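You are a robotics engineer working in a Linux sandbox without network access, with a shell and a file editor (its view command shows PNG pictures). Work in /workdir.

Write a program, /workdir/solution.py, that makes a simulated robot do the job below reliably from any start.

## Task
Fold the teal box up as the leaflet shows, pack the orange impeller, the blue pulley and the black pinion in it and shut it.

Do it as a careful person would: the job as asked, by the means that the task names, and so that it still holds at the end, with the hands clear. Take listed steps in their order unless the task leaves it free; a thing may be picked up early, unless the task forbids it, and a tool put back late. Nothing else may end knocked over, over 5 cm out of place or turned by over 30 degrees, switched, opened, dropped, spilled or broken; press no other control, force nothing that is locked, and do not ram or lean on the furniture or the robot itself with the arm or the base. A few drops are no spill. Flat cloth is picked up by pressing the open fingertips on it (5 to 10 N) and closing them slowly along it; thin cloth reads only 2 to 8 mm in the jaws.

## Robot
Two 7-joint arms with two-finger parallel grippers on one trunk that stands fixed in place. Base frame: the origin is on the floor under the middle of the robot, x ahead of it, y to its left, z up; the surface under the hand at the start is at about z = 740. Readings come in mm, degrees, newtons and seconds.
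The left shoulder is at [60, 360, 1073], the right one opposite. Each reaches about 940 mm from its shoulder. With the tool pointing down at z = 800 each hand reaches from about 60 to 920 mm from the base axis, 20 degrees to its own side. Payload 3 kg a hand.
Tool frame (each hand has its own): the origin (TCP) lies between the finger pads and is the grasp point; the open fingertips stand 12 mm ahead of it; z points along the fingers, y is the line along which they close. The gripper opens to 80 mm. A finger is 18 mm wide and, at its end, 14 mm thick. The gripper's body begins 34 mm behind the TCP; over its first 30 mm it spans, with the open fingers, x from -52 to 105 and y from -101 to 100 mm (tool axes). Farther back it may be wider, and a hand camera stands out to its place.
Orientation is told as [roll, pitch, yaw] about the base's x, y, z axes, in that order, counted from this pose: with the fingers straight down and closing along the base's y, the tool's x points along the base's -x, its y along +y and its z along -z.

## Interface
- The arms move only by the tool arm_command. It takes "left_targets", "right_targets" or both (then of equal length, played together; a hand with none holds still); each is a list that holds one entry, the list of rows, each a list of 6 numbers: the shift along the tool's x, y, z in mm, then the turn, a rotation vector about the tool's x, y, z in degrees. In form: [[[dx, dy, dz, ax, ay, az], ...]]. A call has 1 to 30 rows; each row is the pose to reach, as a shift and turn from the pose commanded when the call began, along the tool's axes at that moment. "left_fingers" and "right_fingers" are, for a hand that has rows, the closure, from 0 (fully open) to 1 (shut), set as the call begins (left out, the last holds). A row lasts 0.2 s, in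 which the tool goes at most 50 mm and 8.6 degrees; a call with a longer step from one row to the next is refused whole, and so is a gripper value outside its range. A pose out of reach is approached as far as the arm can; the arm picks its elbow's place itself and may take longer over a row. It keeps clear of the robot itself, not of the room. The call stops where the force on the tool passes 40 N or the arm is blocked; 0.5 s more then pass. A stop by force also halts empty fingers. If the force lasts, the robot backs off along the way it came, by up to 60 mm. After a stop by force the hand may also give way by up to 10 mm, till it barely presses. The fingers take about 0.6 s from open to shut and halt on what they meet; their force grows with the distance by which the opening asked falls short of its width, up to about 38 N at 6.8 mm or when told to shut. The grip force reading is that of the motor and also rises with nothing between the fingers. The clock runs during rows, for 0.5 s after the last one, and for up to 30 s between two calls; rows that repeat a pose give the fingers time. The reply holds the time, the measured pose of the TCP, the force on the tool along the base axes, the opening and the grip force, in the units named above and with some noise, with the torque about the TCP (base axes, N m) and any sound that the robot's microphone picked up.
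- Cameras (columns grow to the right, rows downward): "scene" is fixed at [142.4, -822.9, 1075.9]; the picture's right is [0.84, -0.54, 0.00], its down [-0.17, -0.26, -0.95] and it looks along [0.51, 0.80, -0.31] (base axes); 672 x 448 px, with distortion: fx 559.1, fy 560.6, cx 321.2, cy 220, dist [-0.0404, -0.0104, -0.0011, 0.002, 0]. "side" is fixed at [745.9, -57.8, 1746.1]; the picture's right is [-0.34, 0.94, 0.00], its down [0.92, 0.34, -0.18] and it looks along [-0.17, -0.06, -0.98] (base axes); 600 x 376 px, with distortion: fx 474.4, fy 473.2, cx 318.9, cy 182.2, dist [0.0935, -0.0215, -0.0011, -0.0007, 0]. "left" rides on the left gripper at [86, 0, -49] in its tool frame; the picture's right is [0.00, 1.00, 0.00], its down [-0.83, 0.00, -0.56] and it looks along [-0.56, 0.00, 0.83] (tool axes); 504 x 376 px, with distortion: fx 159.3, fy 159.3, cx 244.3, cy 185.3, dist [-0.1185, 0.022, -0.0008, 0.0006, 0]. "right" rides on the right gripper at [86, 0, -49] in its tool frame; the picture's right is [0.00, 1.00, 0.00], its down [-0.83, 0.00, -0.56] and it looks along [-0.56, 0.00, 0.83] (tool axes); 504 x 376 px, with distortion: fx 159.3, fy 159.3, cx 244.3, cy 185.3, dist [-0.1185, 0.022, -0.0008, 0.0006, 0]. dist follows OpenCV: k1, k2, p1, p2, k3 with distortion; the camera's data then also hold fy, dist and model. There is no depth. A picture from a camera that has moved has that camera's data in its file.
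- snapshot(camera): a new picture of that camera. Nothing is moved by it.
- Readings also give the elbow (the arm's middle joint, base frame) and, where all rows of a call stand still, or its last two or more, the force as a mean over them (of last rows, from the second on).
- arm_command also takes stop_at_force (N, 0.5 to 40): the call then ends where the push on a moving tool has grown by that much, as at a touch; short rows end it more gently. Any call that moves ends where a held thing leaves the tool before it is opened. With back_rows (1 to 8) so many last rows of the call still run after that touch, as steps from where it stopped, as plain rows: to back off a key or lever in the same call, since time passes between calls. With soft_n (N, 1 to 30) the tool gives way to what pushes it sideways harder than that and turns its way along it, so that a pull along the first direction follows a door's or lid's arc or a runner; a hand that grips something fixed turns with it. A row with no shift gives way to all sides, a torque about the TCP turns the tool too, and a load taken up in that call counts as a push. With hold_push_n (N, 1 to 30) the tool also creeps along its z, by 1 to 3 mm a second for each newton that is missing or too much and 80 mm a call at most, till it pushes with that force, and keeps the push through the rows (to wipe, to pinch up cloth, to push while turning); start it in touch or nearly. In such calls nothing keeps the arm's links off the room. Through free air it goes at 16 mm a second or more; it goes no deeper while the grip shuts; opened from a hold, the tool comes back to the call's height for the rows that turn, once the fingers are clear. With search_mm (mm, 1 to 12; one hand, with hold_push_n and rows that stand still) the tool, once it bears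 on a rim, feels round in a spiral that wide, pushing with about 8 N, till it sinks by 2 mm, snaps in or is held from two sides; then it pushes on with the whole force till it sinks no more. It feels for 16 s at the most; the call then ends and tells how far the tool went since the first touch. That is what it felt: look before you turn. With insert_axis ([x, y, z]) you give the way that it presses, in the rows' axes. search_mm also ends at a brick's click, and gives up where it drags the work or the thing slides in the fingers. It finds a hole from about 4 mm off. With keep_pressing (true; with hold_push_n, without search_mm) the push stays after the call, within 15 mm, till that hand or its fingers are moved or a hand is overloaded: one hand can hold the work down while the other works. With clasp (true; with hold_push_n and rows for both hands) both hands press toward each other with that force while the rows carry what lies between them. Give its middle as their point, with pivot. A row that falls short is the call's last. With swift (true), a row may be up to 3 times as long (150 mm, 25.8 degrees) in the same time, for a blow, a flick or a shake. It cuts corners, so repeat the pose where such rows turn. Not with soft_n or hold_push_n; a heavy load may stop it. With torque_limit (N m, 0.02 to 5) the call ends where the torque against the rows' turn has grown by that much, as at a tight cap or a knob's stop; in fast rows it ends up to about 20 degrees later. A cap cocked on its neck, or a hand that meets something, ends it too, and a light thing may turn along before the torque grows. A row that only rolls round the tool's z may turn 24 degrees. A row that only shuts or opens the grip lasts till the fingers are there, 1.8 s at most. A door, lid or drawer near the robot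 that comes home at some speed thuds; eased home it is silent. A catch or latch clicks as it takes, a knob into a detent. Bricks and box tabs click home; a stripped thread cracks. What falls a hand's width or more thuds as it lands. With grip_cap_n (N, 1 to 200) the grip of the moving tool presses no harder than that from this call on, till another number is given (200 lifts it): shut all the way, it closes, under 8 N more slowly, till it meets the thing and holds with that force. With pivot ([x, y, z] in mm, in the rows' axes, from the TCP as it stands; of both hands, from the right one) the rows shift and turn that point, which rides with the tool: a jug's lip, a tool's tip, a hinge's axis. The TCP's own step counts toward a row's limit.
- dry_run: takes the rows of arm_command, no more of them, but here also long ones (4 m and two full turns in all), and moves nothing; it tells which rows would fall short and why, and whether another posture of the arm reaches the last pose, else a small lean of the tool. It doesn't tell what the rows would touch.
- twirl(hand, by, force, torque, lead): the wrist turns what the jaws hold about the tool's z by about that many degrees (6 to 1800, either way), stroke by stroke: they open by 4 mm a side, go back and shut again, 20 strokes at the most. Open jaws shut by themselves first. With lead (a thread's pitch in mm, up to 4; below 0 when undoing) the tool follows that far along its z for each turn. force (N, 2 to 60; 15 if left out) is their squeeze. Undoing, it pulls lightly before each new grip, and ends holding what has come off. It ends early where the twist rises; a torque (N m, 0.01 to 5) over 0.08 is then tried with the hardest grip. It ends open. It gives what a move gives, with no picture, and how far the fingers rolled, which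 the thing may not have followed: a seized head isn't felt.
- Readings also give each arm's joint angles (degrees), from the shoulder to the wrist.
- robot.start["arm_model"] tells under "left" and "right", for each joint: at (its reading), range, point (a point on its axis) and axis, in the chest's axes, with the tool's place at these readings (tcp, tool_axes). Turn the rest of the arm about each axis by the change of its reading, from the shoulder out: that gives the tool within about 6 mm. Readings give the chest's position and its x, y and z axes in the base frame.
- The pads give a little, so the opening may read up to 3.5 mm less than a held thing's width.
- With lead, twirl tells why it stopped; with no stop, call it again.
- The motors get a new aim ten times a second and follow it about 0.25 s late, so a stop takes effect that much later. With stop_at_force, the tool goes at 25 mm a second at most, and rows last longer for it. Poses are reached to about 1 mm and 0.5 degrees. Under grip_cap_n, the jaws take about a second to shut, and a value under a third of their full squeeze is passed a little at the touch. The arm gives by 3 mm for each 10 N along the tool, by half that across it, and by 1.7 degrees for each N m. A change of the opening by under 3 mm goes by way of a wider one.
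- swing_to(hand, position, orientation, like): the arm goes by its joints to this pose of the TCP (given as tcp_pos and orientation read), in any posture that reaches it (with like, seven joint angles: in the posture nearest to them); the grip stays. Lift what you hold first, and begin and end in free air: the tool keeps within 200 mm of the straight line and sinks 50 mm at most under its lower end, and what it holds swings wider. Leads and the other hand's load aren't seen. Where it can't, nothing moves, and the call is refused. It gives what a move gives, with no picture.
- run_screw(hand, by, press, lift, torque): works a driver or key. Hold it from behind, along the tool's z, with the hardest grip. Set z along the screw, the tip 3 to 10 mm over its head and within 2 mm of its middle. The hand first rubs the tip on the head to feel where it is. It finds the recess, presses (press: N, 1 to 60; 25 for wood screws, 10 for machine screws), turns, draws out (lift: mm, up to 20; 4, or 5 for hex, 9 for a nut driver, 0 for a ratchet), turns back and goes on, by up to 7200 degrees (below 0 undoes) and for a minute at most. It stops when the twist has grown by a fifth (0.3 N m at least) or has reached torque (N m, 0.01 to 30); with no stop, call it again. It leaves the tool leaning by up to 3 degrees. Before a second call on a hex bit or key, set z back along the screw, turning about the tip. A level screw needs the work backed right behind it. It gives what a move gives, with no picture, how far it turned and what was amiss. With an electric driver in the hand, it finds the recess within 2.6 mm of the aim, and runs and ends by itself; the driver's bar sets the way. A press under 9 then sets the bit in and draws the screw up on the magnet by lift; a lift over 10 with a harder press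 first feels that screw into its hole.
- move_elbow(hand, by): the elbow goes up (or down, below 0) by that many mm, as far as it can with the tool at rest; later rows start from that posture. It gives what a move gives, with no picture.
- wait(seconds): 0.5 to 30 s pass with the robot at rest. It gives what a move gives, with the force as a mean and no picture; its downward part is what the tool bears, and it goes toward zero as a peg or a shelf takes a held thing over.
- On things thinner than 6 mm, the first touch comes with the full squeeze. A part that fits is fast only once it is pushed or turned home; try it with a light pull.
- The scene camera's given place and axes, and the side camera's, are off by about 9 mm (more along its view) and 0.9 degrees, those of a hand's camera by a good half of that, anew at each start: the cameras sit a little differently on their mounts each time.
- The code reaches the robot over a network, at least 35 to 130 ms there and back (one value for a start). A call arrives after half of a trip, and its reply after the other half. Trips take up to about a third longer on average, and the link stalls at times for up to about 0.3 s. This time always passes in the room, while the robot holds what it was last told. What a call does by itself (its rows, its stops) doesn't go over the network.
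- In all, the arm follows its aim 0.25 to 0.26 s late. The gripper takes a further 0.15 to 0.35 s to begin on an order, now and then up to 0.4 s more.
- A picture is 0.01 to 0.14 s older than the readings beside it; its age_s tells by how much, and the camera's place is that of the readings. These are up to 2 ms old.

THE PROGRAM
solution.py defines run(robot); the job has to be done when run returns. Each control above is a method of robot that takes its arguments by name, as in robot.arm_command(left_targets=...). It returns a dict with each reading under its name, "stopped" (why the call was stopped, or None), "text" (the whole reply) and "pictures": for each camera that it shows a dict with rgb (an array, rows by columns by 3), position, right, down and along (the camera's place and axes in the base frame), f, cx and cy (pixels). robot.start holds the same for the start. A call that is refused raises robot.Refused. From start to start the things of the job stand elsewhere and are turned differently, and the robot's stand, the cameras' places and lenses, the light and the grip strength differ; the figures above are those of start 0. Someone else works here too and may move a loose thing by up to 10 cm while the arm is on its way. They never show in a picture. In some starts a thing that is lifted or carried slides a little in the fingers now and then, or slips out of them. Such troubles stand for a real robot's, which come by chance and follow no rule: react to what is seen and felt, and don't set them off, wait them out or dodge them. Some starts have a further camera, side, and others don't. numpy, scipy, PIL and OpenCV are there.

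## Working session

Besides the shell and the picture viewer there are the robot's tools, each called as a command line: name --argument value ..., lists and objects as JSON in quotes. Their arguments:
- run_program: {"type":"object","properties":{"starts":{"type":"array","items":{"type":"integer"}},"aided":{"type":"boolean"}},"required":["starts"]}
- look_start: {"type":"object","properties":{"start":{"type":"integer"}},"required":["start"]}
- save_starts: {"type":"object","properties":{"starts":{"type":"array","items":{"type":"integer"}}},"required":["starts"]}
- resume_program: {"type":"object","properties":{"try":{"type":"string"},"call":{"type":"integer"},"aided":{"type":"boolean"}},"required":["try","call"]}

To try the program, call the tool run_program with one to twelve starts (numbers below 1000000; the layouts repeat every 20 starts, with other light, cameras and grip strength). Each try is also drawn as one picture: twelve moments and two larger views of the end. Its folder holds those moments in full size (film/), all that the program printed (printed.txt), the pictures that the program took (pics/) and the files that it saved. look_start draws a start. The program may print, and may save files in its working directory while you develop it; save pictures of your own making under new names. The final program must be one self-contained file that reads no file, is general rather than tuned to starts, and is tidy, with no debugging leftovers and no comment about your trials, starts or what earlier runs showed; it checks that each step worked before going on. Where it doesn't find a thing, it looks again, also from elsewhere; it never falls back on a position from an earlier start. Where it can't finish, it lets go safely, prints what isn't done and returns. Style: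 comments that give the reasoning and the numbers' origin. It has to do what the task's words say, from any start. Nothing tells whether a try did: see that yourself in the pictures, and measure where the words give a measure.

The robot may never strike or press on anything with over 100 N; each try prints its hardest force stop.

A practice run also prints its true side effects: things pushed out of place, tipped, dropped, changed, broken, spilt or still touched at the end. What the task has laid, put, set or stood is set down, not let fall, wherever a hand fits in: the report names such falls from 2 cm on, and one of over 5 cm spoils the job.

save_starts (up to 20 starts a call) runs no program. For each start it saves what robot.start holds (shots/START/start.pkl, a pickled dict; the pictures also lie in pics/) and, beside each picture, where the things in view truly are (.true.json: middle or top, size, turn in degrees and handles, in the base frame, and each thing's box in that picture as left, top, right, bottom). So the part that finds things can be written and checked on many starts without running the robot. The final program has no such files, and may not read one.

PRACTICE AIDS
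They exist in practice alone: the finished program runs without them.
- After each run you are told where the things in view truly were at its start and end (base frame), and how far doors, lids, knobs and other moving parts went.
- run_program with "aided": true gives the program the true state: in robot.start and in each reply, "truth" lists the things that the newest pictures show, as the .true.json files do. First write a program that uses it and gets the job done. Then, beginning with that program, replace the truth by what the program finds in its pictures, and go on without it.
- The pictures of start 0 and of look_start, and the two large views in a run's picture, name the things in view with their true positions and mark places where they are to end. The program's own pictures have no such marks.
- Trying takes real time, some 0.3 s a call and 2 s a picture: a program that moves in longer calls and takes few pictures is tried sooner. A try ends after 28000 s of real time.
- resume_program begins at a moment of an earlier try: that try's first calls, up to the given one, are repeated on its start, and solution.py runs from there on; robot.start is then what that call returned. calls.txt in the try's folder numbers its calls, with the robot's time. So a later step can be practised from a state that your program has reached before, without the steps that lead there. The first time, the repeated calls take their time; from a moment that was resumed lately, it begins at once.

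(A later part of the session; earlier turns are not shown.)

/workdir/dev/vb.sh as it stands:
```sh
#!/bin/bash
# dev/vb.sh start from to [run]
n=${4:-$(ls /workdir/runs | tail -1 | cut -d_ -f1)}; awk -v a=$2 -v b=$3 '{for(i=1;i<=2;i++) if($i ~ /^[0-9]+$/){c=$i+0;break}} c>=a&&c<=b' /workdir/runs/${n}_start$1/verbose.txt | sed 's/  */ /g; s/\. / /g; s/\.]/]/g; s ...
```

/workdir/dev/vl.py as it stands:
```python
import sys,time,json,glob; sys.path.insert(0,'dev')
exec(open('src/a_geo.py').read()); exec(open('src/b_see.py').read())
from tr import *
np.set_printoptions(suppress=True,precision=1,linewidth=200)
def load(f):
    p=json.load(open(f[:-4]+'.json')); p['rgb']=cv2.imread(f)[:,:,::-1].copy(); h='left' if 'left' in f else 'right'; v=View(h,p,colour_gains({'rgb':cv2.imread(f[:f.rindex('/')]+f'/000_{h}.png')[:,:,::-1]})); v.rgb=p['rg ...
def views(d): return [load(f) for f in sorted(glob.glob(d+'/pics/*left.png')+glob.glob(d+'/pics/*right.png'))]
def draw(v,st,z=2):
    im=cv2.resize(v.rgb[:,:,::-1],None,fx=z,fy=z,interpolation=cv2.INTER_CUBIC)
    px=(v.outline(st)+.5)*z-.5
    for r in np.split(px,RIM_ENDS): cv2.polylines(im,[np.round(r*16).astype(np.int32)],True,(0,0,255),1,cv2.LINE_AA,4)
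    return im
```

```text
truly, at the end (base frame, mm): teal box middle [503.0, -48.0, 741.0], turned -180.0 degrees; orange impeller middle [541.0, -62.0, 755.0], turned 143.0 degrees; teal box inside top [503.0, -50.0, 743.0], turned -180.0 degrees; blue pulley middle [505.0, -5.0, 756.0], turned -84.0 degrees; black pinion middle [468.0, -62.0, 756.0], turned 136.0 degrees; teal box lid middle [503.0, -53.0, 789.0], turned to 91.8 degrees (shut 90.0, open 0.0); teal box wall top middle [503.0, 35.0, 793.0], turned to 82.0 degrees (shut 90.0, open 0.0); teal box inner wall middle [503.0, 32.0, 768.0], turned to 97.1 degrees (shut 90.0, open 0.0); teal box lid flap middle [503.0, 28.0, 765.0], turned to 88.6 degrees (shut 90.0, open 0.0); teal box front wall middle [503.0, 39.0, 767.0], turned to 89.5 degrees (shut 90.0, open 0.0); teal box right lid wing middle [426.0, -50.0, 769.0], turned to 90.2 degrees (shut 90.0, open 0.0); teal box left lid wing middle [581.0, -50.0, 769.0], turned to 87.9 degrees (shut 90.0, open 0.0); teal box right front ear middle [451.0, 35.0, 767.0], turned to 89.6 degrees (shut 90.0, open 0.0); teal box left front ear middle [556.0, 35.0, 767.0], turned to 89.6 degrees (shut 90.0, open 0.0); teal box right side middle [422.0, -48.0, 767.0], turned to 89.5 degrees (shut 90.0, open 0.0); teal box left side middle [585.0, -48.0, 767.0], turned to 89.6 degrees (shut 90.0, open 0.0)
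truly, parts that move: teal box back wall turns from 90 (shut) to 0 (open) degrees: -0.1 at the start, -0.6 to 90.6 on the way, 90.6 at the end; teal box right back ear turns from 90 (shut) to 0 (open) degrees: -0 at the start, -39.6 to 172.1 on the way, 92.5 at the end; teal box left back ear turns from 90 (shut) to 0 (open) degrees: -0 at the start, -26.7 to 172.1 on the way, 93.2 at the end; teal box lid turns from 90 (shut) to 0 (open) degrees: 0.1 at the start, -1.3 to 91.8 on the way, 91.8 at the end; teal box right side turns from 90 (shut) to 0 (open) degrees: -0 at the start, -0 to 150.4 on the way, 89.5 at the end; teal box left side turns from 90 (shut) to 0 (open) degrees: -0 at the start, -0 to 146.5 on the way, 89.6 at the end; teal box right lid wing turns from 90 (shut) to 0 (open) degrees: 0 at the start, 0 to 168.6 on the way, 90.2 at the end; teal box left lid wing turns from 90 (shut) to 0 (open) degrees: 0 at the start, 0 to 93.7 on the way, 87.9 at the end
Trying to fold the flap: stopped in row 2 (left hand): the force on the tool passed its limit at 40 N (the readings are from after the stop); the commanded pose is now the measured one
ALL STEPS DONE

start 116: the program ran to its end; ended at 935 s after 592 calls; force stops 2, the hardest at 40 N; side effects: none; picture: runs/066_start116/film.png
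truly, at the start (base frame, mm): teal box middle [558.0, -53.0, 741.0], turned -161.0 degrees; orange impeller middle [556.0, 214.0, 752.0], turned 120.0 degrees; teal box inside top [558.0, -54.0, 743.0], turned -161.0 degrees; blue pulley middle [641.0, 189.0, 753.0], turned 139.0 degrees; black pinion middle [428.0, 203.0, 753.0], turned 146.0 degrees; teal box right side middle [457.0, -88.0, 741.0], turned to -0.0 degrees (shut 90.0, open 0.0); teal box right front ear middle [419.0, 18.0, 741.0], turned to -0.0 degrees (shut 90.0, open 0.0); teal box front wall middle [520.0, 53.0, 741.0], turned to -0.0 degrees (shut 90.0, open 0.0); teal box right back ear middle [494.0, -194.0, 741.0], turned to 0.0 degrees (shut 90.0, open 0.0); teal box back wall middle [595.0, -158.0, 741.0], turned to -0.0 degrees (shut 90.0, open 0.0); teal box wall top middle [511.0, 81.0, 741.0], turned to -0.0 degrees (shut 90.0, open 0.0); teal box inner wall middle [501.0, 107.0, 741.0], turned to -0.0 degrees (shut 90.0, open 0.0); teal box left side middle [659.0, -17.0, 741.0], turned to -0.0 degrees (shut 90.0, open 0.0); teal box left front ear middle [621.0, 89.0, 741.0], turned to -0.0 degrees (shut 90.0, open 0.0); teal box left back ear middle [696.0, -122.0, 741.0], turned to 0.0 degrees (shut 90.0, open 0.0); teal box right lid wing middle [540.0, -295.0, 741.0], turned to 0.0 degrees (shut 90.0, open 0.0)
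truly, at the end (base frame, mm): teal box middle [517.0, -49.0, 741.0], turned 180.0 degrees; orange impeller middle [552.0, -65.0, 755.0], turned 119.0 degrees; teal box inside top [517.0, -51.0, 743.0], turned 180.0 degrees; blue pulley middle [517.0, -8.0, 756.0], turned 49.0 degrees; black pinion middle [482.0, -65.0, 756.0], turned 146.0 degrees; teal box lid middle [517.0, -53.0, 789.0], turned to 91.6 degrees (shut 90.0, open 0.0); teal box wall top middle [517.0, 35.0, 793.0], turned to 81.1 degrees (shut 90.0, open 0.0); teal box inner wall middle [517.0, 31.0, 768.0], turned to 98.0 degrees (shut 90.0, open 0.0); teal box lid flap middle [517.0, 27.0, 765.0], turned to 88.8 degrees (shut 90.0, open 0.0); teal box front wall middle [517.0, 38.0, 767.0], turned to 89.5 degrees (shut 90.0, open 0.0); teal box left lid wing middle [595.0, -51.0, 770.0], turned to 87.9 degrees (shut 90.0, open 0.0); teal box right lid wing middle [441.0, -51.0, 770.0], turned to 92.9 degrees (shut 90.0, open 0.0); teal box left front ear middle [570.0, 34.0, 767.0], turned to 89.6 degrees (shut 90.0, open 0.0); teal box right front ear middle [465.0, 35.0, 767.0], turned to 89.6 degrees (shut 90.0, open 0.0); teal box left side middle [599.0, -49.0, 767.0], turned to 89.5 degrees (shut 90.0, open 0.0); teal box right side middle [435.0, -49.0, 767.0], turned to 89.5 degrees (shut 90.0, open 0.0)
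truly, parts that move: teal box right side turns from 90 (shut) to 0 (open) degrees: -0 at the start, -0 to 150 on the way, 89.5 at the end; teal box right front ear turns from 90 (shut) to 0 (open) degrees: -0 at the start, -38.2 to 150.8 on the way, 89.6 at the end; teal box front wall turns from 90 (shut) to 0 (open) degrees: -0 at the start, -0 to 90.6 on the way, 89.5 at the end; teal box right back ear turns from 90 (shut) to 0 (open) degrees: 0 at the start, -38.1 to 172.1 on the way, 92.8 at the end; teal box back wall turns from 90 (shut) to 0 (open) degrees: -0 at the start, -0.4 to 90.6 on the way, 90.6 at the end; teal box wall top turns from 90 (shut) to 0 (open) degrees: -0 at the start, -0 to 92.9 on the way, 81.1 at the end; teal box inner wall turns from 90 (shut) to 0 (open) degrees: -0 at the start, -0 to 109 on the way, 98 at the end; teal box left side turns from 90 (shut) to 0 (open) degrees: -0 at the start, -0 to 145.5 on the way, 89.5 at the end
Trying to fold the near wing: stopped in row 2 (right hand): the force on the tool passed its limit at 40 N (the readings are from after the stop); the commanded pose is now the measured one
Trying to fold the far wing: stopped in row 2 (left hand): the force on the tool passed its limit at 40 N (the readings are from after the stop); the commanded pose is now the measured one
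ALL STEPS DONE

start 117: the program ran to its end; ended at 897 s after 574 calls; force stops 0; side effects: none; picture: runs/066_start117/film.png
truly, at the start (base frame, mm): teal box middle [521.0, -100.0, 741.0], turned 147.0 degrees; orange impeller middle [489.0, 151.0, 752.0], turned 96.0 degrees; teal box inside top [520.0, -101.0, 743.0], turned 147.0 degrees; blue pulley middle [562.0, 163.0, 753.0], turned -176.0 degrees; black pinion middle [640.0, 182.0, 753.0], turned 81.0 degrees; teal box left back ear middle [549.0, -252.0, 741.0], turned to 0.0 degrees (shut 90.0, open 0.0); teal box left side middle [611.0, -158.0, 741.0], turned to -0.0 degrees (shut 90.0, open 0.0); teal box back wall middle [459.0, -194.0, 741.0], turned to -0.0 degrees (shut 90.0, open 0.0); teal box left lid wing middle [480.0, -339.0, 741.0], turned to 0.0 degrees (shut 90.0, open 0.0); teal box lid middle [401.0, -283.0, 741.0], turned to 0.0 degrees (shut 90.0, open 0.0); teal box left front ear middle [672.0, -64.0, 741.0], turned to -0.0 degrees (shut 90.0, open 0.0); teal box right back ear middle [370.0, -135.0, 741.0], turned to 0.0 degrees (shut 90.0, open 0.0); teal box right side middle [431.0, -41.0, 741.0], turned to 0.0 degrees (shut 90.0, open 0.0); teal box front wall middle [582.0, -6.0, 741.0], turned to -0.0 degrees (shut 90.0, open 0.0); teal box right lid wing middle [318.0, -233.0, 741.0], turned to 0.0 degrees (shut 90.0, open 0.0); teal box wall top middle [598.0, 19.0, 741.0], turned to -0.0 degrees (shut 90.0, open 0.0)
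truly, at the end (base frame, mm): teal box middle [533.0, -46.0, 741.0], turned -179.0 degrees; orange impeller middle [569.0, -61.0, 755.0], turned 99.0 degrees; teal box inside top [533.0, -47.0, 743.0], turned -179.0 degrees; blue pulley middle [532.0, -4.0, 756.0], turned 95.0 degrees; black pinion middle [498.0, -63.0, 756.0], turned 82.0 degrees; teal box lid middle [533.0, -50.0, 789.0], turned to 91.6 degrees (shut 90.0, open 0.0); teal box wall top middle [531.0, 38.0, 793.0], turned to 79.9 degrees (shut 90.0, open 0.0); teal box inner wall middle [531.0, 34.0, 769.0], turned to 99.1 degrees (shut 90.0, open 0.0); teal box lid flap middle [531.0, 31.0, 765.0], turned to 88.7 degrees (shut 90.0, open 0.0); teal box front wall middle [531.0, 41.0, 767.0], turned to 89.5 degrees (shut 90.0, open 0.0); teal box left lid wing middle [611.0, -46.0, 769.0], turned to 87.9 degrees (shut 90.0, open 0.0); teal box right lid wing middle [457.0, -49.0, 769.0], turned to 91.8 degrees (shut 90.0, open 0.0); teal box left front ear middle [583.0, 39.0, 767.0], turned to 89.6 degrees (shut 90.0, open 0.0); teal box left side middle [615.0, -44.0, 767.0], turned to 89.5 degrees (shut 90.0, open 0.0); teal box right front ear middle [479.0, 37.0, 767.0], turned to 89.6 degrees (shut 90.0, open 0.0); teal box right side middle [451.0, -47.0, 767.0], turned to 89.5 degrees (shut 90.0, open 0.0)
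truly, parts that move: teal box left back ear turns from 90 (shut) to 0 (open) degrees: 0 at the start, -25.1 to 172 on the way, 92.1 at the end; teal box left side turns from 90 (shut) to 0 (open) degrees: -0 at the start, -0 to 145.9 on the way, 89.5 at the end; teal box back wall turns from 90 (shut) to 0 (open) degrees: -0 at the start, -0.3 to 90.6 on the way, 90.5 at the end; teal box left lid wing turns from 90 (shut) to 0 (open) degrees: 0 at the start, 0 to 92.8 on the way, 87.9 at the end; teal box lid turns from 90 (shut) to 0 (open) degrees: 0 at the start, -1.1 to 91.6 on the way, 91.6 at the end; teal box left front ear turns from 90 (shut) to 0 (open) degrees: -0 at the start, -25.2 to 148.6 on the way, 89.6 at the end; teal box right back ear turns from 90 (shut) to 0 (open) degrees: 0 at the start, -40.9 to 172 on the way, 91.7 at the end; teal box right side turns from 90 (shut) to 0 (open) degrees: 0 at the start, 0 to 150.7 on the way, 89.5 at the end
Trying to fold the other side: the box doesn't look as it should
ALL STEPS DONE

start 118: the program ran to its end; ended at 872 s after 533 calls; force stops 0; side effects: none; picture: runs/066_start118/film.png
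truly, at the start (base frame, mm): teal box middle [487.0, -48.0, 741.0], turned -178.0 degrees; orange impeller middle [395.0, 95.0, 755.0], turned -159.0 degrees; teal box inside top [487.0, -50.0, 743.0], turned -178.0 degrees; blue pulley middle [584.0, 207.0, 753.0], turned 32.0 degrees; black pinion middle [660.0, 122.0, 753.0], turned -47.0 degrees; teal box left lid wing middle [592.0, -267.0, 741.0], turned to 0.0 degrees (shut 90.0, open 0.0); teal box left back ear middle [598.0, -155.0, 741.0], turned to 0.0 degrees (shut 90.0, open 0.0); teal box lid middle [496.0, -267.0, 741.0], turned to 0.0 degrees (shut 90.0, open 0.0); teal box back wall middle [491.0, -160.0, 741.0], turned to -0.0 degrees (shut 90.0, open 0.0); box leaflet middle [806.0, -250.0, 873.0], turned -87.0 degrees; teal box lid flap middle [500.0, -370.0, 741.0], turned to 0.0 degrees (shut 90.0, open 0.0); teal box left side middle [594.0, -44.0, 741.0], turned to -0.0 degrees (shut 90.0, open 0.0); teal box inner wall middle [480.0, 121.0, 741.0], turned to 0.0 degrees (shut 90.0, open 0.0); teal box right lid wing middle [399.0, -275.0, 741.0], turned to 0.0 degrees (shut 90.0, open 0.0); teal box right back ear middle [384.0, -164.0, 741.0], turned to 0.0 degrees (shut 90.0, open 0.0); teal box wall top middle [481.0, 93.0, 741.0], turned to 0.0 degrees (shut 90.0, open 0.0)
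truly, at the end (base frame, mm): teal box middle [469.0, -49.0, 741.0], turned -179.0 degrees; orange impeller middle [508.0, -63.0, 755.0], turned -163.0 degrees; teal box inside top [469.0, -51.0, 743.0], turned -179.0 degrees; blue pulley middle [470.0, -8.0, 756.0], turned -57.0 degrees; black pinion middle [435.0, -65.0, 756.0], turned -46.0 degrees; teal box lid middle [469.0, -54.0, 789.0], turned to 91.5 degrees (shut 90.0, open 0.0); teal box wall top middle [467.0, 34.0, 793.0], turned to 83.4 degrees (shut 90.0, open 0.0); teal box inner wall middle [468.0, 30.0, 768.0], turned to 95.7 degrees (shut 90.0, open 0.0); teal box lid flap middle [468.0, 27.0, 765.0], turned to 88.8 degrees (shut 90.0, open 0.0); teal box front wall middle [467.0, 37.0, 767.0], turned to 89.5 degrees (shut 90.0, open 0.0); teal box right lid wing middle [393.0, -53.0, 770.0], turned to 92.4 degrees (shut 90.0, open 0.0); teal box left lid wing middle [547.0, -50.0, 770.0], turned to 87.9 degrees (shut 90.0, open 0.0); teal box left front ear middle [520.0, 35.0, 767.0], turned to 89.6 degrees (shut 90.0, open 0.0); teal box right front ear middle [415.0, 33.0, 767.0], turned to 89.6 degrees (shut 90.0, open 0.0); teal box left side middle [551.0, -48.0, 767.0], turned to 89.5 degrees (shut 90.0, open 0.0); teal box right side middle [387.0, -51.0, 767.0], turned to 89.5 degrees (shut 90.0, open 0.0)
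truly, parts that move: teal box left lid wing turns from 90 (shut) to 0 (open) degrees: 0 at the start, 0 to 90 on the way, 87.9 at the end; teal box left back ear turns from 90 (shut) to 0 (open) degrees: 0 at the start, -23.3 to 172 on the way, 93.1 at the end; teal box lid turns from 90 (shut) to 0 (open) degrees: 0 at the start, -1.1 to 91.5 on the way, 91.5 at the end; teal box back wall turns from 90 (shut) to 0 (open) degrees: -0 at the start, -0.4 to 90.6 on the way, 90.6 at the end; teal box lid flap turns from 90 (shut) to 0 (open) degrees: 0 at the start, 0 to 153.2 on the way, 88.8 at the end; teal box left side turns from 90 (shut) to 0 (open) degrees: -0 at the start, -0 to 145.3 on the way, 89.5 at the end; teal box inner wall turns from 90 (shut) to 0 (open) degrees: 0 at the start, 0 to 110.3 on the way, 95.7 at the end; teal box right lid wing turns from 90 (shut) to 0 (open) degrees: 0 at the start, 0 to 172 on the way, 92.4 at the end
ALL STEPS DONE

start 119: the program ran to its end; ended at 847 s after 536 calls; force stops 0; side effects: none; picture: runs/066_start119/film.png
truly, at the start (base frame, mm): teal box middle [472.0, -176.0, 741.0], turned -159.0 degrees; orange impeller middle [572.0, 61.0, 752.0], turned -111.0 degrees; teal box inside top [473.0, -177.0, 743.0], turned -159.0 degrees; blue pulley middle [649.0, -33.0, 753.0], turned -164.0 degrees; black pinion middle [453.0, 148.0, 753.0], turned 142.0 degrees; teal box left back ear middle [612.0, -242.0, 741.0], turned to 0.0 degrees (shut 90.0, open 0.0); teal box back wall middle [512.0, -280.0, 741.0], turned to -0.0 degrees (shut 90.0, open 0.0); teal box left lid wing middle [642.0, -349.0, 741.0], turned to 0.0 degrees (shut 90.0, open 0.0); teal box lid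 middle [551.0, -380.0, 741.0], turned to 0.0 degrees (shut 90.0, open 0.0); teal box left side middle [572.0, -137.0, 741.0], turned to -0.0 degrees (shut 90.0, open 0.0); teal box right back ear middle [412.0, -318.0, 741.0], turned to 0.0 degrees (shut 90.0, open 0.0); box leaflet middle [809.0, -157.0, 873.0], turned -85.0 degrees; teal box right lid wing middle [461.0, -418.0, 741.0], turned to 0.0 degrees (shut 90.0, open 0.0); teal box right side middle [372.0, -214.0, 741.0], turned to 0.0 degrees (shut 90.0, open 0.0); teal box lid flap middle [587.0, -476.0, 741.0], turned to 0.0 degrees (shut 90.0, open 0.0); teal box left front ear middle [532.0, -32.0, 741.0], turned to -0.0 degrees (shut 90.0, open 0.0)
truly, at the end (base frame, mm): teal box middle [466.0, -49.0, 741.0], turned -179.0 degrees; orange impeller middle [502.0, -66.0, 755.0], turned -124.0 degrees; teal box inside top [466.0, -51.0, 743.0], turned -179.0 degrees; blue pulley middle [463.0, -7.0, 756.0], turned 104.0 degrees; black pinion middle [429.0, -64.0, 756.0], turned 113.0 degrees; teal box lid middle [466.0, -54.0, 789.0], turned to 91.8 degrees (shut 90.0, open 0.0); teal box wall top middle [465.0, 34.0, 793.0], turned to 81.2 degrees (shut 90.0, open 0.0); teal box inner wall middle [465.0, 30.0, 768.0], turned to 97.9 degrees (shut 90.0, open 0.0); teal box lid flap middle [465.0, 27.0, 765.0], turned to 88.5 degrees (shut 90.0, open 0.0); teal box front wall middle [465.0, 37.0, 767.0], turned to 89.5 degrees (shut 90.0, open 0.0); teal box right lid wing middle [390.0, -52.0, 769.0], turned to 92.3 degrees (shut 90.0, open 0.0); teal box left lid wing middle [544.0, -50.0, 769.0], turned to 87.9 degrees (shut 90.0, open 0.0); teal box right front ear middle [412.0, 33.0, 767.0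], turned to 89.6 degrees (shut 90.0, open 0.0); teal box left front ear middle [517.0, 35.0, 767.0], turned to 89.6 degrees (shut 90.0, open 0.0); teal box right side middle [384.0, -50.0, 767.0], turned to 89.6 degrees (shut 90.0, open 0.0); teal box left side middle [548.0, -48.0, 767.0], turned to 89.5 degrees (shut 90.0, open 0.0)
truly, parts that move: teal box left back ear turns from 90 (shut) to 0 (open) degrees: 0 at the start, -23.9 to 172 on the way, 91.8 at the end; teal box back wall turns from 90 (shut) to 0 (open) degrees: -0 at the start, -0.3 to 90.6 on the way, 90.5 at the end; teal box left lid wing turns from 90 (shut) to 0 (open) degrees: 0 at the start, 0 to 90.5 on the way, 87.9 at the end; teal box lid turns from 90 (shut) to 0 (open) degrees: 0 at the start, -1.3 to 91.8 on the way, 91.8 at the end; teal box left side turns from 90 (shut) to 0 (open) degrees: -0 at the start, -0 to 145.6 on the way, 89.5 at the end; teal box right back ear turns from 90 (shut) to 0 (open) degrees: 0 at the start, -42.2 to 172 on the way, 93.1 at the end; teal box right lid wing turns from 90 (shut) to 0 (open) degrees: 0 at the start, 0 to 172 on the way, 92.3 at the end; teal box right side turns from 90 (shut) to 0 (open) degrees: 0 at the start, 0 to 151.1 on the way, 89.6 at the end
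ALL STEPS DONE

start 121: the program ran to its end; ended at 686 s after 445 calls; force stops 1, the hardest at 41 N; side effects: none; picture: runs/066_start121/film.png
truly, at the start (base frame, mm): teal box middle [450.0, -61.0, 742.0], turned -168.0 degrees; orange impeller middle [746.0, 129.0, 752.0], turned 30.0 degrees; teal box inside top [451.0, -63.0, 743.0], turned -168.0 degrees; blue pulley middle [499.0, 186.0, 753.0], turned 100.0 degrees; black pinion middle [607.0, 115.0, 753.0], turned -79.0 degrees; box leaflet middle [788.0, -185.0, 873.0], turned -85.0 degrees; teal box left lid wing middle [593.0, -257.0, 741.0], turned to 0.0 degrees (shut 90.0, open 0.0); teal box left back ear middle [579.0, -147.0, 742.0], turned to -0.0 degrees (shut 90.0, open 0.0); teal box lid middle [498.0, -275.0, 741.0], turned to 0.1 degrees (shut 90.0, open 0.0); teal box lid flap middle [520.0, -375.0, 741.0], turned to -0.0 degrees (shut 90.0, open 0.0); teal box back wall middle [474.0, -171.0, 742.0], turned to -0.1 degrees (shut 90.0, open 0.0); teal box right lid wing middle [404.0, -299.0, 741.0], turned to 0.0 degrees (shut 90.0, open 0.0); teal box left side middle [555.0, -38.0, 742.0], turned to -0.0 degrees (shut 90.0, open 0.0); teal box left front ear middle [530.0, 72.0, 742.0], turned to 0.0 degrees (shut 90.0, open 0.0); teal box right back ear middle [370.0, -193.0, 742.0], turned to -0.0 degrees (shut 90.0, open 0.0); teal box inner wall middle [414.0, 105.0, 742.0], turned to 0.0 degrees (shut 90.0, open 0.0)
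truly, at the end (base frame, mm): teal box middle [444.0, -53.0, 742.0], turned -180.0 degrees; orange impeller middle [746.0, 129.0, 752.0], turned 30.0 degrees; teal box inside top [444.0, -55.0, 743.0], turned -180.0 degrees; blue pulley middle [529.0, 189.0, 753.0], turned 99.0 degrees; black pinion middle [634.0, 141.0, 753.0], turned -79.0 degrees; teal box lid middle [444.0, -272.0, 741.0], turned to 0.0 degrees (shut 90.0, open 0.0); teal box back wall middle [444.0, -165.0, 742.0], turned to -0.0 degrees (shut 90.0, open 0.0); teal box left back ear middle [497.0, -135.0, 768.0], turned to 93.1 degrees (shut 90.0, open 0.0); teal box right lid wing middle [368.0, -276.0, 761.0], turned to 92.8 degrees (shut 90.0, open 0.0); teal box right back ear middle [390.0, -135.0, 768.0], turned to 92.8 degrees (shut 90.0, open 0.0); teal box left lid wing middle [535.0, -276.0, 755.0], turned to 44.2 degrees (shut 90.0, open 0.0); teal box lid flap middle [444.0, -367.0, 757.0], turned to 48.9 degrees (shut 90.0, open 0.0); teal box left side middle [526.0, -53.0, 767.0], turned to 88.8 degrees (shut 90.0, open 0.0); teal box right side middle [362.0, -53.0, 767.0], turned to 88.8 degrees (shut 90.0, open 0.0); teal box wall top middle [444.0, 30.0, 793.0], turned to 81.5 degrees (shut 90.0, open 0.0); teal box inner wall middle [444.0, 27.0, 768.0], turned to 97.6 degrees (shut 90.0, open 0.0)
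truly, parts that move: teal box left lid wing turns from 90 (shut) to 0 (open) degrees: 0 at the start, 0 to 87.7 on the way, 44.2 at the end; teal box left back ear turns from 90 (shut) to 0 (open) degrees: -0 at the start, -26.5 to 172.1 on the way, 93.1 at the end; teal box lid turns from 90 (shut) to 0 (open) degrees: 0.1 at the start, -0.9 to 0.9 on the way, 0 at the end; teal box lid flap turns from 90 (shut) to 0 (open) degrees: -0 at the start, -0.1 to 90.4 on the way, 48.9 at the end; teal box back wall turns from 90 (shut) to 0 (open) degrees: -0.1 at the start, -0.4 to 0.3 on the way, -0 at the end; teal box right lid wing turns from 90 (shut) to 0 (open) degrees: 0 at the start, 0 to 172 on the way, 92.8 at the end; teal box left side turns from 90 (shut) to 0 (open) degrees: -0 at the start, -0 to 146.4 on the way, 88.8 at the end; teal box left front ear turns from 90 (shut) to 0 (open) degrees: 0 at the start, -26.5 to 150.6 on the way, 89.6 at the end
Trying to fold the flap: a pose is out of reach
Trying to fold the flap: a pose is out of reach
Trying to fold the flap: a pose is out of reach
FAILED fold the flap

start 126: the program ran to its end; ended at 823 s after 525 calls; force stops 0; side effects: none; picture: runs/066_start126/film.png
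truly, at the start (base frame, mm): teal box middle [634.0, -142.0, 741.0], turned 146.0 degrees; orange impeller middle [729.0, 137.0, 752.0], turned 121.0 degrees; teal box inside top [633.0, -143.0, 743.0], turned 146.0 degrees; blue pulley middle [420.0, 29.0, 753.0], turned -98.0 degrees; black pinion middle [490.0, 183.0, 753.0], turned -101.0 degrees; teal box right back ear middle [483.0, -175.0, 741.0], turned to 0.0 degrees (shut 90.0, open 0.0); teal box right lid wing middle [430.0, -272.0, 741.0], turned to 0.0 degrees (shut 90.0, open 0.0); teal box back wall middle [572.0, -235.0, 741.0], turned to -0.0 degrees (shut 90.0, open 0.0); teal box lid middle [512.0, -324.0, 741.0], turned to 0.0 degrees (shut 90.0, open 0.0); teal box right side middle [545.0, -82.0, 741.0], turned to -0.0 degrees (shut 90.0, open 0.0); teal box left lid wing middle [591.0, -380.0, 741.0], turned to 0.0 degrees (shut 90.0, open 0.0); teal box left back ear middle [661.0, -294.0, 741.0], turned to 0.0 degrees (shut 90.0, open 0.0); teal box lid flap middle [455.0, -409.0, 741.0], turned to 0.0 degrees (shut 90.0, open 0.0); teal box left side middle [723.0, -201.0, 741.0], turned to -0.0 degrees (shut 90.0, open 0.0); teal box right front ear middle [608.0, 11.0, 741.0], turned to -0.0 degrees (shut 90.0, open 0.0); teal box front wall middle [697.0, -48.0, 741.0], turned to -0.0 degrees (shut 90.0, open 0.0)
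truly, at the end (base frame, mm): teal box middle [534.0, -52.0, 741.0], turned 178.0 degrees; orange impeller middle [569.0, -67.0, 755.0], turned 120.0 degrees; teal box inside top [534.0, -54.0, 743.0], turned 178.0 degrees; blue pulley middle [528.0, -10.0, 756.0], turned 170.0 degrees; black pinion middle [498.0, -68.0, 756.0], turned -102.0 degrees; teal box lid middle [534.0, -57.0, 791.0], turned to 90.7 degrees (shut 90.0, open 0.0); teal box wall top middle [537.0, 31.0, 793.0], turned to 82.3 degrees (shut 90.0, open 0.0); teal box lid flap middle [537.0, 24.0, 768.0], turned to 89.7 degrees (shut 90.0, open 0.0); teal box inner wall middle [537.0, 27.0, 768.0], turned to 96.8 degrees (shut 90.0, open 0.0); teal box front wall middle [537.0, 34.0, 767.0], turned to 89.5 degrees (shut 90.0, open 0.0); teal box right lid wing middle [457.0, -52.0, 771.0], turned to 89.7 degrees (shut 90.0, open 0.0); teal box right front ear middle [484.0, 32.0, 767.0], turned to 89.6 degrees (shut 90.0, open 0.0); teal box left lid wing middle [612.0, -56.0, 771.0], turned to 87.9 degrees (shut 90.0, open 0.0); teal box left front ear middle [589.0, 29.0, 767.0], turned to 89.6 degrees (shut 90.0, open 0.0); teal box right side middle [453.0, -50.0, 767.0], turned to 89.4 degrees (shut 90.0, open 0.0); teal box left side middle [616.0, -55.0, 767.0], turned to 89.4 degrees (shut 90.0, open 0.0)
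truly, parts that move: teal box right back ear turns from 90 (shut) to 0 (open) degrees: 0 at the start, -30.8 to 172.1 on the way, 92.7 at the end; teal box right lid wing turns from 90 (shut) to 0 (open) degrees: 0 at the start, 0 to 168.8 on the way, 89.7 at the end; teal box back wall turns from 90 (shut) to 0 (open) degrees: -0 at the start, -0.4 to 90.6 on the way, 90.6 at the end; teal box lid turns from 90 (shut) to 0 (open) degrees: 0 at the start, -1.1 to 90.7 on the way, 90.7 at the end; teal box right side turns from 90 (shut) to 0 (open) degrees: -0 at the start, -0 to 148 on the way, 89.4 at the end; teal box left lid wing turns from 90 (shut) to 0 (open) degrees: 0 at the start, 0 to 93.4 on the way, 87.9 at the end; teal box left back ear turns from 90 (shut) to 0 (open) degrees: 0 at the start, -30.4 to 172.1 on the way, 92.6 at the end; teal box lid flap turns from 90 (shut) to 0 (open) degrees: 0 at the start, 0 to 149.8 on the way, 89.7 at the end
ALL STEPS DONE
```

```bash
cd /workdir; cp solution.py dev/sol_066.py; for s in 108 121 112 116; do echo == $s; grep -n "::\|!!\|STOP\|ARMGAP" runs/066_start$s/log.txt | cut -c1-230 | head -8; done; for s in 103 105 107 111 117 118 119 126; do echo == $s; grep "::\|STOP\|ARMGAP\|!!" runs/066_start$s/log.txt | cut -c1-150| head -8; done
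```

```text
== 108
8:  :: 39 left hand out of reach, approached as far as the arm can: row 4 (row 4: the arm is stretched; short by 7.0 mm and 0.0 degrees)
9:!! [39] Trying to fold a side: a pose is out of reach
13:  :: 49 left hand out of reach, approached as far as the arm can: row 13 (row 13: the arm is stretched; short by 5.0 mm and 1.0 degrees)
14:!! [49] Trying to fold a side: a pose is out of reach
18:  :: 59 left hand out of reach, approached as far as the arm can: row 13 (row 13: the arm is stretched; short by 6.0 mm and 2.0 degrees)
19:!! [59] Trying to fold a side: a pose is out of reach
== 121
32:  ARMGAP 372 -1
33:  ARMGAP 373 -2
34:  ARMGAP 374 -4
35:  :: 375 right hand out of reach, approached as far as the arm can: row 5 (row 5: the arm would meet the other arm; short by 4.0 mm and 0.0 degrees)
36:  :: 375 the right forearm leant on something, up to 6 N
37:  ARMGAP 375 -8
38:!! [375] Trying to fold the flap: a pose is out of reach
39:  :: 376 the right forearm leant on something, up to 12 N
== 112
36:  STOP 422 stopped in row 2 (left hand): the force on the tool passed its limit at 40 N (the readings are from after the 
37:!! [422] Trying to fold the flap: stopped in row 2 (left hand): the force on the tool passed its limit at 40 N (the readings are from after the stop); the commanded pose is now the measured one
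== 116
29:  STOP 337 stopped in row 2 (right hand): the force on the tool passed its limit at 40 N (the readings are from after the
30:!! [337] Trying to fold the near wing: stopped in row 2 (right hand): the force on the tool passed its limit at 40 N (the readings are from after the stop); the commanded pose is now the measured one
36:  STOP 406 stopped in row 2 (left hand): the force on the tool passed its limit at 40 N (the readings are from after the 
37:!! [406] Trying to fold the far wing: stopped in row 2 (left hand): the force on the tool passed its limit at 40 N (the readings are from after the stop); the commanded pose is now the measured one
== 103
  STOP 30 stopped in row 2 (left hand): the held thing left the tool; the commanded pose is now the measured one
!! [31] Trying to fold a side: the impeller isn't in the hand
  STOP 504 stopped in row 13 (left hand): the held thing left the tool; the commanded pose is now the measured one
!! [505] Trying to pack the pulley: the pulley isn't in the hand
== 105
  STOP 274 stopped in row 7 (left hand): the held thing left the tool; the commanded pose is now the measured one
== 107
  STOP 270 stopped in row 7 (left hand): the held thing left the tool; the commanded pose is now the measured one
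== 111
  STOP 467 stopped in row 16 (left hand): the held thing left the tool; the commanded pose is now the measured one
!! [468] Trying to pack the pinion: the pinion isn't in the hand
== 117
!! [107] Trying to fold the other side: the box doesn't look as it should
== 118
== 119
== 126
```

```bash
cd /workdir; head -8 runs/066_start108/log.txt | cut -c1-160; bash dev/vb.sh 108 33 50 066; echo; bash dev/vb.sh 121 352 384 066;  grep "!!\|STOP\|::" runs/066_start121/log.txt | cut -c1-160 | tail -9
```

```text
#0 find the blank and the parts call 0 t=0
#1 fold a side call 9 t=12
  aside pulley [583.  70. 740.]
   to [644. 112. 740.]
  aside impeller [420.  25. 740.]
   to [392. 112. 740.]
  aside pinion [685.  -6. 740.]
  :: 39 left hand out of reach, approached as far as the arm can: row 4 (row 4: the arm is stretched; short by 7.0 mm and 0.0 degrees)
 33 l 6 G [44 -350.7 21.8] F [0 -1 0] g 62.0 
 34 l 3 [42.2 -351.1 83.3] F [0 1 0] g 62.0 
 35 l 1 [42.7 -351.6 89.1] F [0 0 -1] g 62.0 
 36 l 12 [-38.1 -195 168.7] F [0 -1 0] g 62.0 
 to [392 112 740]
 aside pinion [685 -6 740]
 37 l 14 [-217.7 -176.6 85.3] F [-1 1 0] g 80.0 
 :: 39 left hand out of reach, approached as far as the arm can: row 4 (row 4: the arm is stretched; short by 7.0 mm and 0.0 degrees)
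 39 l 5 [-245.2 -82.7 85.2] F [0 1 1] g 80.0 
!! [39] Trying to fold a side: a pose is out of reach
 40 l 6 G [-245 -83 84.1] F [-1 0 0] g 80.0 
 41 l 3 [-244.1 -86.1 143.9] F [0 -1 0] g 80.0 
 42 r 6 G [52.5 254.4 168.6] F [0 1 0] g 80.0 
 43 l 12 [-38.5 -196.6 172.4] F [0 0 0] g 80.0 
 look 45 505,-222,191 mv0 err -0,2,0 n 368 fw~-0 wt~1 iw~1 bw~-0 lid~-0 flap~0 ns~-0 nw~1 nfe~1 nbe~-0 fs~-0 fw~0 ffe~-0 fbe~-1 | 
 46 l 1 [-40.2 -195.6 169.4] F [0 0 1] g 80.0 
 look 48 505,-222,191 mv0 err 0,2,0 n 373 | 
 aside pinion [729 -96 740]
 :: 49 left hand out of reach, approached as far as the arm can: row 13 (row 13: the arm is stretched; short by 5.0 mm and 1.0 degrees)
 49 l 14 [-240.7 -80.3 82.7] F [0 0 -1] g 80.0 
!! [49] Trying to fold a side: a pose is out of reach
 50 l 6 G [-240.8 -80.4 82.8] F [0 0 -1] g 80.0 

 look 353 441,-51,180 mv0 err 0,1,0 n 346 fw~44 | 
#10 fold the flap call 353 t=536
 354 l 1 [-19 -201.3 170.1] F [1 0 0] g 76.2 
 look 356 442,-51,180 mv0 err 1,1,-0 n 345 | 
 358 l 11 [-1.000e-01 1.705e+02 1.387e+02] F [0 -6 -1] g 76.2 GAP 23 sw 3 16
 359 l 2 [-0.4 174 92.5] F [0 0 0] g 76.2 GAP 23 sw 2 16
 360 r 12 [-0.9 363.6 140 ] F [1 0 0] g 0.0 
 361 r 2 [0.6 363.4 90.2] F [0 -1 0] g 0.0 GAP 25 sw 2 -6
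 look 363 442,-49,180 mv2 err 1,3,-0 n 315 | 
 364 l 1 [-1.000e-01 1.735e+02 9.170e+01] F [-1 0 0] g 76.2 GAP 28 sw 2 -6
 365 l 14 S [0.4 172.6 22 ] F [0 -1 0] g 76.2 GAP 40 sw 3 -6
 366 l 5 S [-0.6 173.6 16.6] F [0 0 1] g 76.2 touch GAP 41 sw 3 -6
 367 l 9 HKI [-0.6 173.7 16.1] F [4 -7 20] g 75.7 GAP 41 sw 3 -6
 368 l 9 HKI [-0.8 173.9 16.1] F [6 -9 27] g 75.7 GAP 40 sw 3 -6
 look 370 441,-52,180 mv2 err 0,0,-0 n 170 | 
 371 r 1 [1 364 91.2] F [-1 0 0] g 0.0 GAP 42 sw 3 -6
 ARMGAP 372 -1
 372 r 15 S [-2.000e-01 3.636e+02 1.900e+01] F [0 0 0] g 0.0 GAP -1 sw 3 -18
 ARMGAP 373 -2
 373 r 6 S [1.1 365.3 12.9] F [1 -1 1] g 0.0 touch GAP -2 sw 3 -22
 ARMGAP 374 -4
 374 r 1 [2.000e-01 3.626e+02 1.330e+01] F [-1 0 0] g 0.0 GAP -4 sw 3 -22
 :: 375 right hand out of reach, approached as far as the arm can: row 5 (row 5: the arm would meet the other arm; short by 4.0 mm and 0.0 degrees)
 :: 375 the right forearm leant on something, up to 6 N
 ARMGAP 375 -8
 375 r 9 [0 358.9 12.9] F [2 2 2] g 0.0 GAP -8 sw 3 -22
!! [375] Trying to fold the flap: a pose is out of reach
 :: 376 the right forearm leant on something, up to 12 N
 ARMGAP 376 -8
 376 l 6 G [-1.8 172.2 16.2] F [2 -6 29] g 79.4 GAP -8 sw 3 -22
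 :: 377 left hand out of reach, approached as far as the arm can: row 2 (row 2: the arm would meet the other arm; short by 20.0 mm and 0.0 degrees)
 :: 377 the right forearm leant on something, up to 11 N
 ARMGAP 377 -5
 377 l 3 [1.2 163.1 40 ] F [0 1 1] g 79.8 GAP -5 sw 3 -22
 ARMGAP 378 -4
 378 r 6 G [-0.5 358.7 13 ] F [0 1 4] g 19.8 GAP -4 sw 3 -22
 :: 379 right hand out of reach, approached as far as the arm can: row 1 (row 1: the arm would meet the other arm; short by 31.0 mm and 0.0 degrees)
 ARMGAP 379 -4
 379 r 3 [-0.5 358.7 13 ] F [1 1 3] g 19.8 GAP -4 sw 3 -22
 :: 380 left hand out of reach, approached as far as the arm can: row 1 (row 1: the arm would meet the other arm; short by 29.0 mm and 0.0 degrees)
 ARMGAP 380 -4
 380 l 2 [1.1 163.2 40.3] F [0 0 0] g 79.8 GAP -4 sw 3 -22
 ARMGAP 381 12
 381 r 3 [-3.000e-01 3.575e+02 9.830e+01] F [0 0 0] g 20.2 GAP 12 sw 3 -23
 382 l 12 [-22.2 -201.1 169.1] F [1 0 1] g 79.8 
 look 384 441,-42,180 mv10 err 0,0,-0 n 338 fw~91 wt~79 iw~99 bw~0 lid~-1 flap~-0 ns~88 nw~93 nfe~88 nbe~94 fs~88 fw~43 ffe~87 fbe~93 | 
!! [413] Trying to fold the flap: a pose is out of reach
  :: 414 the left wrist leant on something, up to 13 N
  :: 415 left hand out of reach, approached as far as the arm can: row 1 (row 1: the arm would meet the other arm; short by 10.0 mm and 0.0 degrees)
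  :: 415 the left wrist leant on something, up to 21 N
  STOP 442 stopped in row 11 (right hand): the force on the tool passed its limit at 41 N (the readings are from after th
  :: 442 left hand out of reach, approached as far as the arm can: row 11 (row 11: the arm would meet the other arm; short by 13.0 mm and 0.0 degrees)
  :: 444 left hand out of reach, approached as far as the arm can: row 2 (row 2: the arm would meet the other arm; short by 3.0 mm and 0.0 degrees)
!! [444] Trying to fold the flap: a pose is out of reach
  :: 445 left hand out of reach, approached as far as the arm can: row 1 (row 1: the arm can't take that pose from this posture; short by 0.0 mm and 3.0 degrees
```

```bash
cd /workdir; bash dev/vb.sh 112 416 423 066; echo; bash dev/vb.sh 116 331 338 066; echo; bash dev/vb.sh 116 401 407 066; echo; bash dev/vb.sh 117 92 116 066
```

```text
 416 r 12 [0.7 363.3 44.3] F [1 -1 0] g 0.0 
 417 r 6 S [0.6 363 19.8] F [0 0 0] g 0.0 
 418 r 25 [1.1 280 31.5] F [2 1 1] g 0.0 flap=152 
 419 r 9 [-1.00e-01 3.33e+02 4.51e+01] F [0 0 0] g 0.0 flap=80 
 420 r 2 [1.4 331.1 98.7] F [1 0 -1] g 0.0 
 421 r 3 [-4.9 258.4 169.1] F [0 0 1] g 0.0 GAP 42 sw 16 32
 STOP 422 stopped in row 2 (left hand): the force on the tool passed its limit at 40 N (the readings are from after the 
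 422 l 4 [0.3 172.5 16.8] F [0 1 2] g 76.3 touch GAP 43 sw 16 32
!! [422] Trying to fold the flap: stopped in row 2 (left hand): the force on the tool passed its limit at 40 N (the readings are from after the stop); the commanded pose is now the measured one
 423 l 6 G [0.3 172.5 16.9] F [0 -1 -1] g 79.9 GAP 43 sw 16 32

 331 l 1 [145.5 202.9 47.3] F [0 0 1] g 0.1 GAP 39 sw 1 41
 332 l 7 S [145.6 203 14.1] F [1 0 0] g 0.1 GAP 35 sw 1 41
 333 l 29 [57.7 203.2 19.6] F [4 -2 6] g 0.1 nw=172 
 334 l 12 [114.2 202.2 45.7] F [0 0 0] g 0.1 nw=92 GAP 39 sw 1 41
 335 l 2 [112.6 202.4 99.1] F [0 0 -1] g 0.1 GAP 40 sw -0 41
 336 l 13 [2.7 -201.6 170 ] F [0 0 0] g 0.1 
 STOP 337 stopped in row 2 (right hand): the force on the tool passed its limit at 40 N (the readings are from after the
 337 r 4 [1 302.5 17.1] F [0 0 1] g 75.7 touch 
!! [337] Trying to fold the near wing: stopped in row 2 (right hand): the force on the tool passed its limit at 40 N (the readings are from after the stop); the commanded pose is now the measured one
 338 l 6 G [2.6 -201.4 169.7] F [0 0 0] g 20.0 

 401 r 5 S [-143.5 267.6 20.8] F [0 0 0] g 0.0 
 402 r 17 [-92.4 268.5 48.3] F [-4 1 1] g 0.0 fw=88 
 403 r 3 [-113.4 268.6 45.8] F [-1 1 -1] g 0.0 fw=58 
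 404 r 2 [-113.3 268.4 99.2] F [0 1 0] g 0.0 fw=44 
 405 r 4 [-6.4 261.2 169.4] F [0 0 0] g 0.0 
 STOP 406 stopped in row 2 (left hand): the force on the tool passed its limit at 40 N (the readings are from after the 
 406 l 4 [0.4 171.1 16.7] F [0 -1 1] g 76.0 touch GAP 45 sw 4 42
!! [406] Trying to fold the far wing: stopped in row 2 (left hand): the force on the tool passed its limit at 40 N (the readings are from after the stop); the commanded pose is now the measured one
 407 l 6 G [0.2 171 16.6] F [0 0 1] g 80.1 GAP 45 sw 4 42

 94 r 12 [24.6 71 139.5] F [0 0 0] g 76.0 
 95 r 2 [23.2 66.8 88.9] F [0 -1 0] g 76.0 
 96 l 6 [-153.3 -67.8 138.8] F [1 0 0] g 0.0 
 98 l 2 [-152.7 -66.5 89.2] F [0 -1 1] g 0.0 GAP 38 sw 15 19
 look 100 501,-51,180 mv1 err 1,1,0 n 242 | 
 101 r 1 [23.2 71.4 89.1] F [-1 0 0] g 76.0 GAP 42 sw 15 19
 102 r 13 S [21.7 72.3 25.5] F [1 -1 0] g 76.0 
 103 r 5 S [21.8 72.3 16.4] F [1 0 0] g 76.0 touch 
 104 r 9 HKI [21.9 72 15.7] F [7 3 20] g 76.0 
 105 r 9 HKI [21.8 71.9 15.6] F [9 3 28] g 76.0 
 look failed 107
!! [107] Trying to fold the other side: the box doesn't look as it should
 108 l 6 G [-151.7 -66.3 89.8] F [0 0 0] g 19.8 
 109 l 3 [-151.2 -66.8 148.3] F [0 0 0] g 19.8 
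 110 r 6 G [21.3 71.2 15.7] F [8 2 30] g 77.5 
 111 r 3 [15.1 71.7 64.5] F [0 0 0] g 80.0 
 112 r 1 [14.9 71.6 95.4] F [0 -1 0] g 80.0 GAP 42 sw 14 18
 113 l 12 [-0.3 -202.2 169.3] F [0 0 1] g 19.8 
 look 115 501,-52,180 mv1 err -0,0,0 n 369 fw~1 wt~-2 iw~-3 bw~0 lid~-0 flap~-1 ns~78 nw~-0 nfe~-22 nbe~-23 fs~1 fw~0 ffe~-2 fbe~-0 | 
 116 l 1 [-1.2 -199.3 171.1] F [0 -1 0] g 19.8 
```

```bash
cd /workdir; grep -n "room\|^#" runs/066_start121/verbose.txt | cut -c1-60 | tr '\n' ';'; echo; for s in 103 105 107 111 112 116 117 118 119 126; do echo -n "$s: "; grep "room" runs/066_start$s/verbose.txt | awk '{printf "%s ",$2}'; echo; done; cat dev/t8.py | head -60; ls runs/066_start121/film
```

```text
1:#0 find the blank and the parts call 0 t=0;5:#1 fold a side call 9 t=12;21:  room 47 15 0;22:  room 46 0 30;52:#2 fold the other side call 58 t=93;55:  room 60 0 0;56:  room 60 0 0;69:  room 42 0 15;70:  room 42 15 0;100:#3 fold the near back ear call 112 t=177;103:  room 22 15 0;124:#4 fold the far back ear call 139 t=215;127:  room 58 0 30;149:#5 fold the near front ear call 170 t=259;152:  room 40 0 15;173:#6 fold the far front ear call 196 t=293;176:  room 58 0 30;197:#7 fold the front call 225 t=329;200:  room 39 0 15;236:#8 fold the near wing call 266 t=403;252:  room 32 0 45;281:#9 fold the far wing call 316 t=484;284:  room 47 0 45;314:#10 fold the flap call 353 t=536;317:  room 40 0 15;362:  room 39 0 15;410:  room 60 0 0;423:  room 44 0 15;
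103: 44 46 60 58 42 42 22 58 55 58 54 41 39 54 36 60 
105: 45 46 60 59 41 42 22 58 57 58 57 38 37 54 36 60 
107: 46 46 60 60 41 42 22 58 58 58 58 60 38 37 54 36 60 
111: 46 28 60 59 41 41 24 58 58 58 58 40 37 54 31 60 
112: 46 31 60 60 41 42 24 58 53 58 59 36 35 54 54 36 60 
116: 46 36 60 60 41 42 24 58 53 58 53 60 35 36 32 32 54 34 60 
117: 26 47 60 60 41 42 41 42 24 58 55 58 57 60 34 30 55 31 60 
118: 47 46 60 60 42 42 21 58 49 58 50 41 41 54 58 60 
119: 41 36 60 59 42 42 21 58 48 58 49 42 42 55 58 60 
126: -4 46 60 60 41 41 25 58 58 58 58 36 31 55 31 60 
# offline planning check on all layouts
exec(open('dev/vl.py').read())
for f in ('c_arm','d_work','e_job'): exec(open(f'src/{f}.py').read())
N={'impeller':'orange impeller','pinion':'black pinion','pulley':'blue pulley'}; ims=[]
class Rb: pass
class Stop(Exception): pass
for i in range(20):
    V=sum((views(f'shots/{k}') for k in (i,i+20,i+40)),[]); T=truth(i); b=T['teal box']; rb=Rb(); rb.start=start(i); J=Job(rb)
    J.state.update(x=b['centre'][0],y=b['centre'][1],yaw=b['yaw']); J.parts={k:vec(*T[N[k]]['centre'][:2],TABLE) for k in PARTS}
    J.free,J.taken=map_table(V,J.state,J.parts.values()); g1,g2=J.best_place(TRAY),J.best_place(LID)
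    need=J.swept(g1)|cover(g1,TRAY['fingers']); all_=need|cover(g2,LID['fingers']); im=np.dstack([J.free*120,J.free*160,J.free*200+J.taken*255]).astype(np.uint8); im[all_]=im[all_]*.6+(0,60,0); out=[]
    for r in np.split(cells(rims(J.state,[Z])[0]),RIM_ENDS): cv2.polylines(im,[r],True,(120,120,0))
    for n in sorted(PARTS,key=lambda p:-J.parts[p][1]):
        p=J.parts[n]; cv2.circle(im,tuple(map(int,cells(p))),6,(255,0,0),1)
        if (all_&(distance_to(p)<32)).any():
            try: J.parts[n]=J.spare_spot(n,all_); out.append(n[:3]); cv2.line(im,tuple(map(int,cells(p))),tuple(map(int,cells(J.parts[n]))),(0,0,0)); cv2.circle(im,tuple(map(int,cells(J.parts[n]))),6,(255,0,0),-1)
            except Fault: out.append('NOROOM')
    cv2.putText(im,str(i),(105,20),0,.6,(255,255,255)); ims.append(im[:180,80:350])
    R=[]
    def stance(*plans):
        box=box_pose(J.state); R.append(' '.join('%.0f/%d/%d'%J.hands.best_elbows([(box@l,box@r) for l,r in product(p['left'],p['right'])]) for p in plans)); raise Stop
    J.stance=stance; J.make_room=lambda s:0; J.park=lambda *a:0; J.look=lambda **k:0
    for k,(w,s) in enumerate(J.steps()):
        if k==0 or 'pack' in w or k>1: continue
        if k>=2: g=g1 if k<8 else g2; J.state.update(x=g.p[0],y=g.p[1],yaw=180)
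        if 'shut' in w: J.state['back wall']=21
        try: s()
        except Stop: pass
    print(i,b['centre'][:2],b['yaw'],g1.p[:2],g2.p[:2],out,R[0],'|',[r.split('/')[0] for r in R[1:]] if i else R[1:],flush=True)
cv2.imwrite('dev/v/a.png',np.vstack([np.hstack(ims[k:k+5]) for k in range(0,20,5)]))
00_0s.png
01_26s.png
02_65s.png
03_93s.png
04_123s.png
05_177s.png
06_221s.png
07_305s.png
08_379s.png
09_473s.png
10_650s.png
11_686s.png
```

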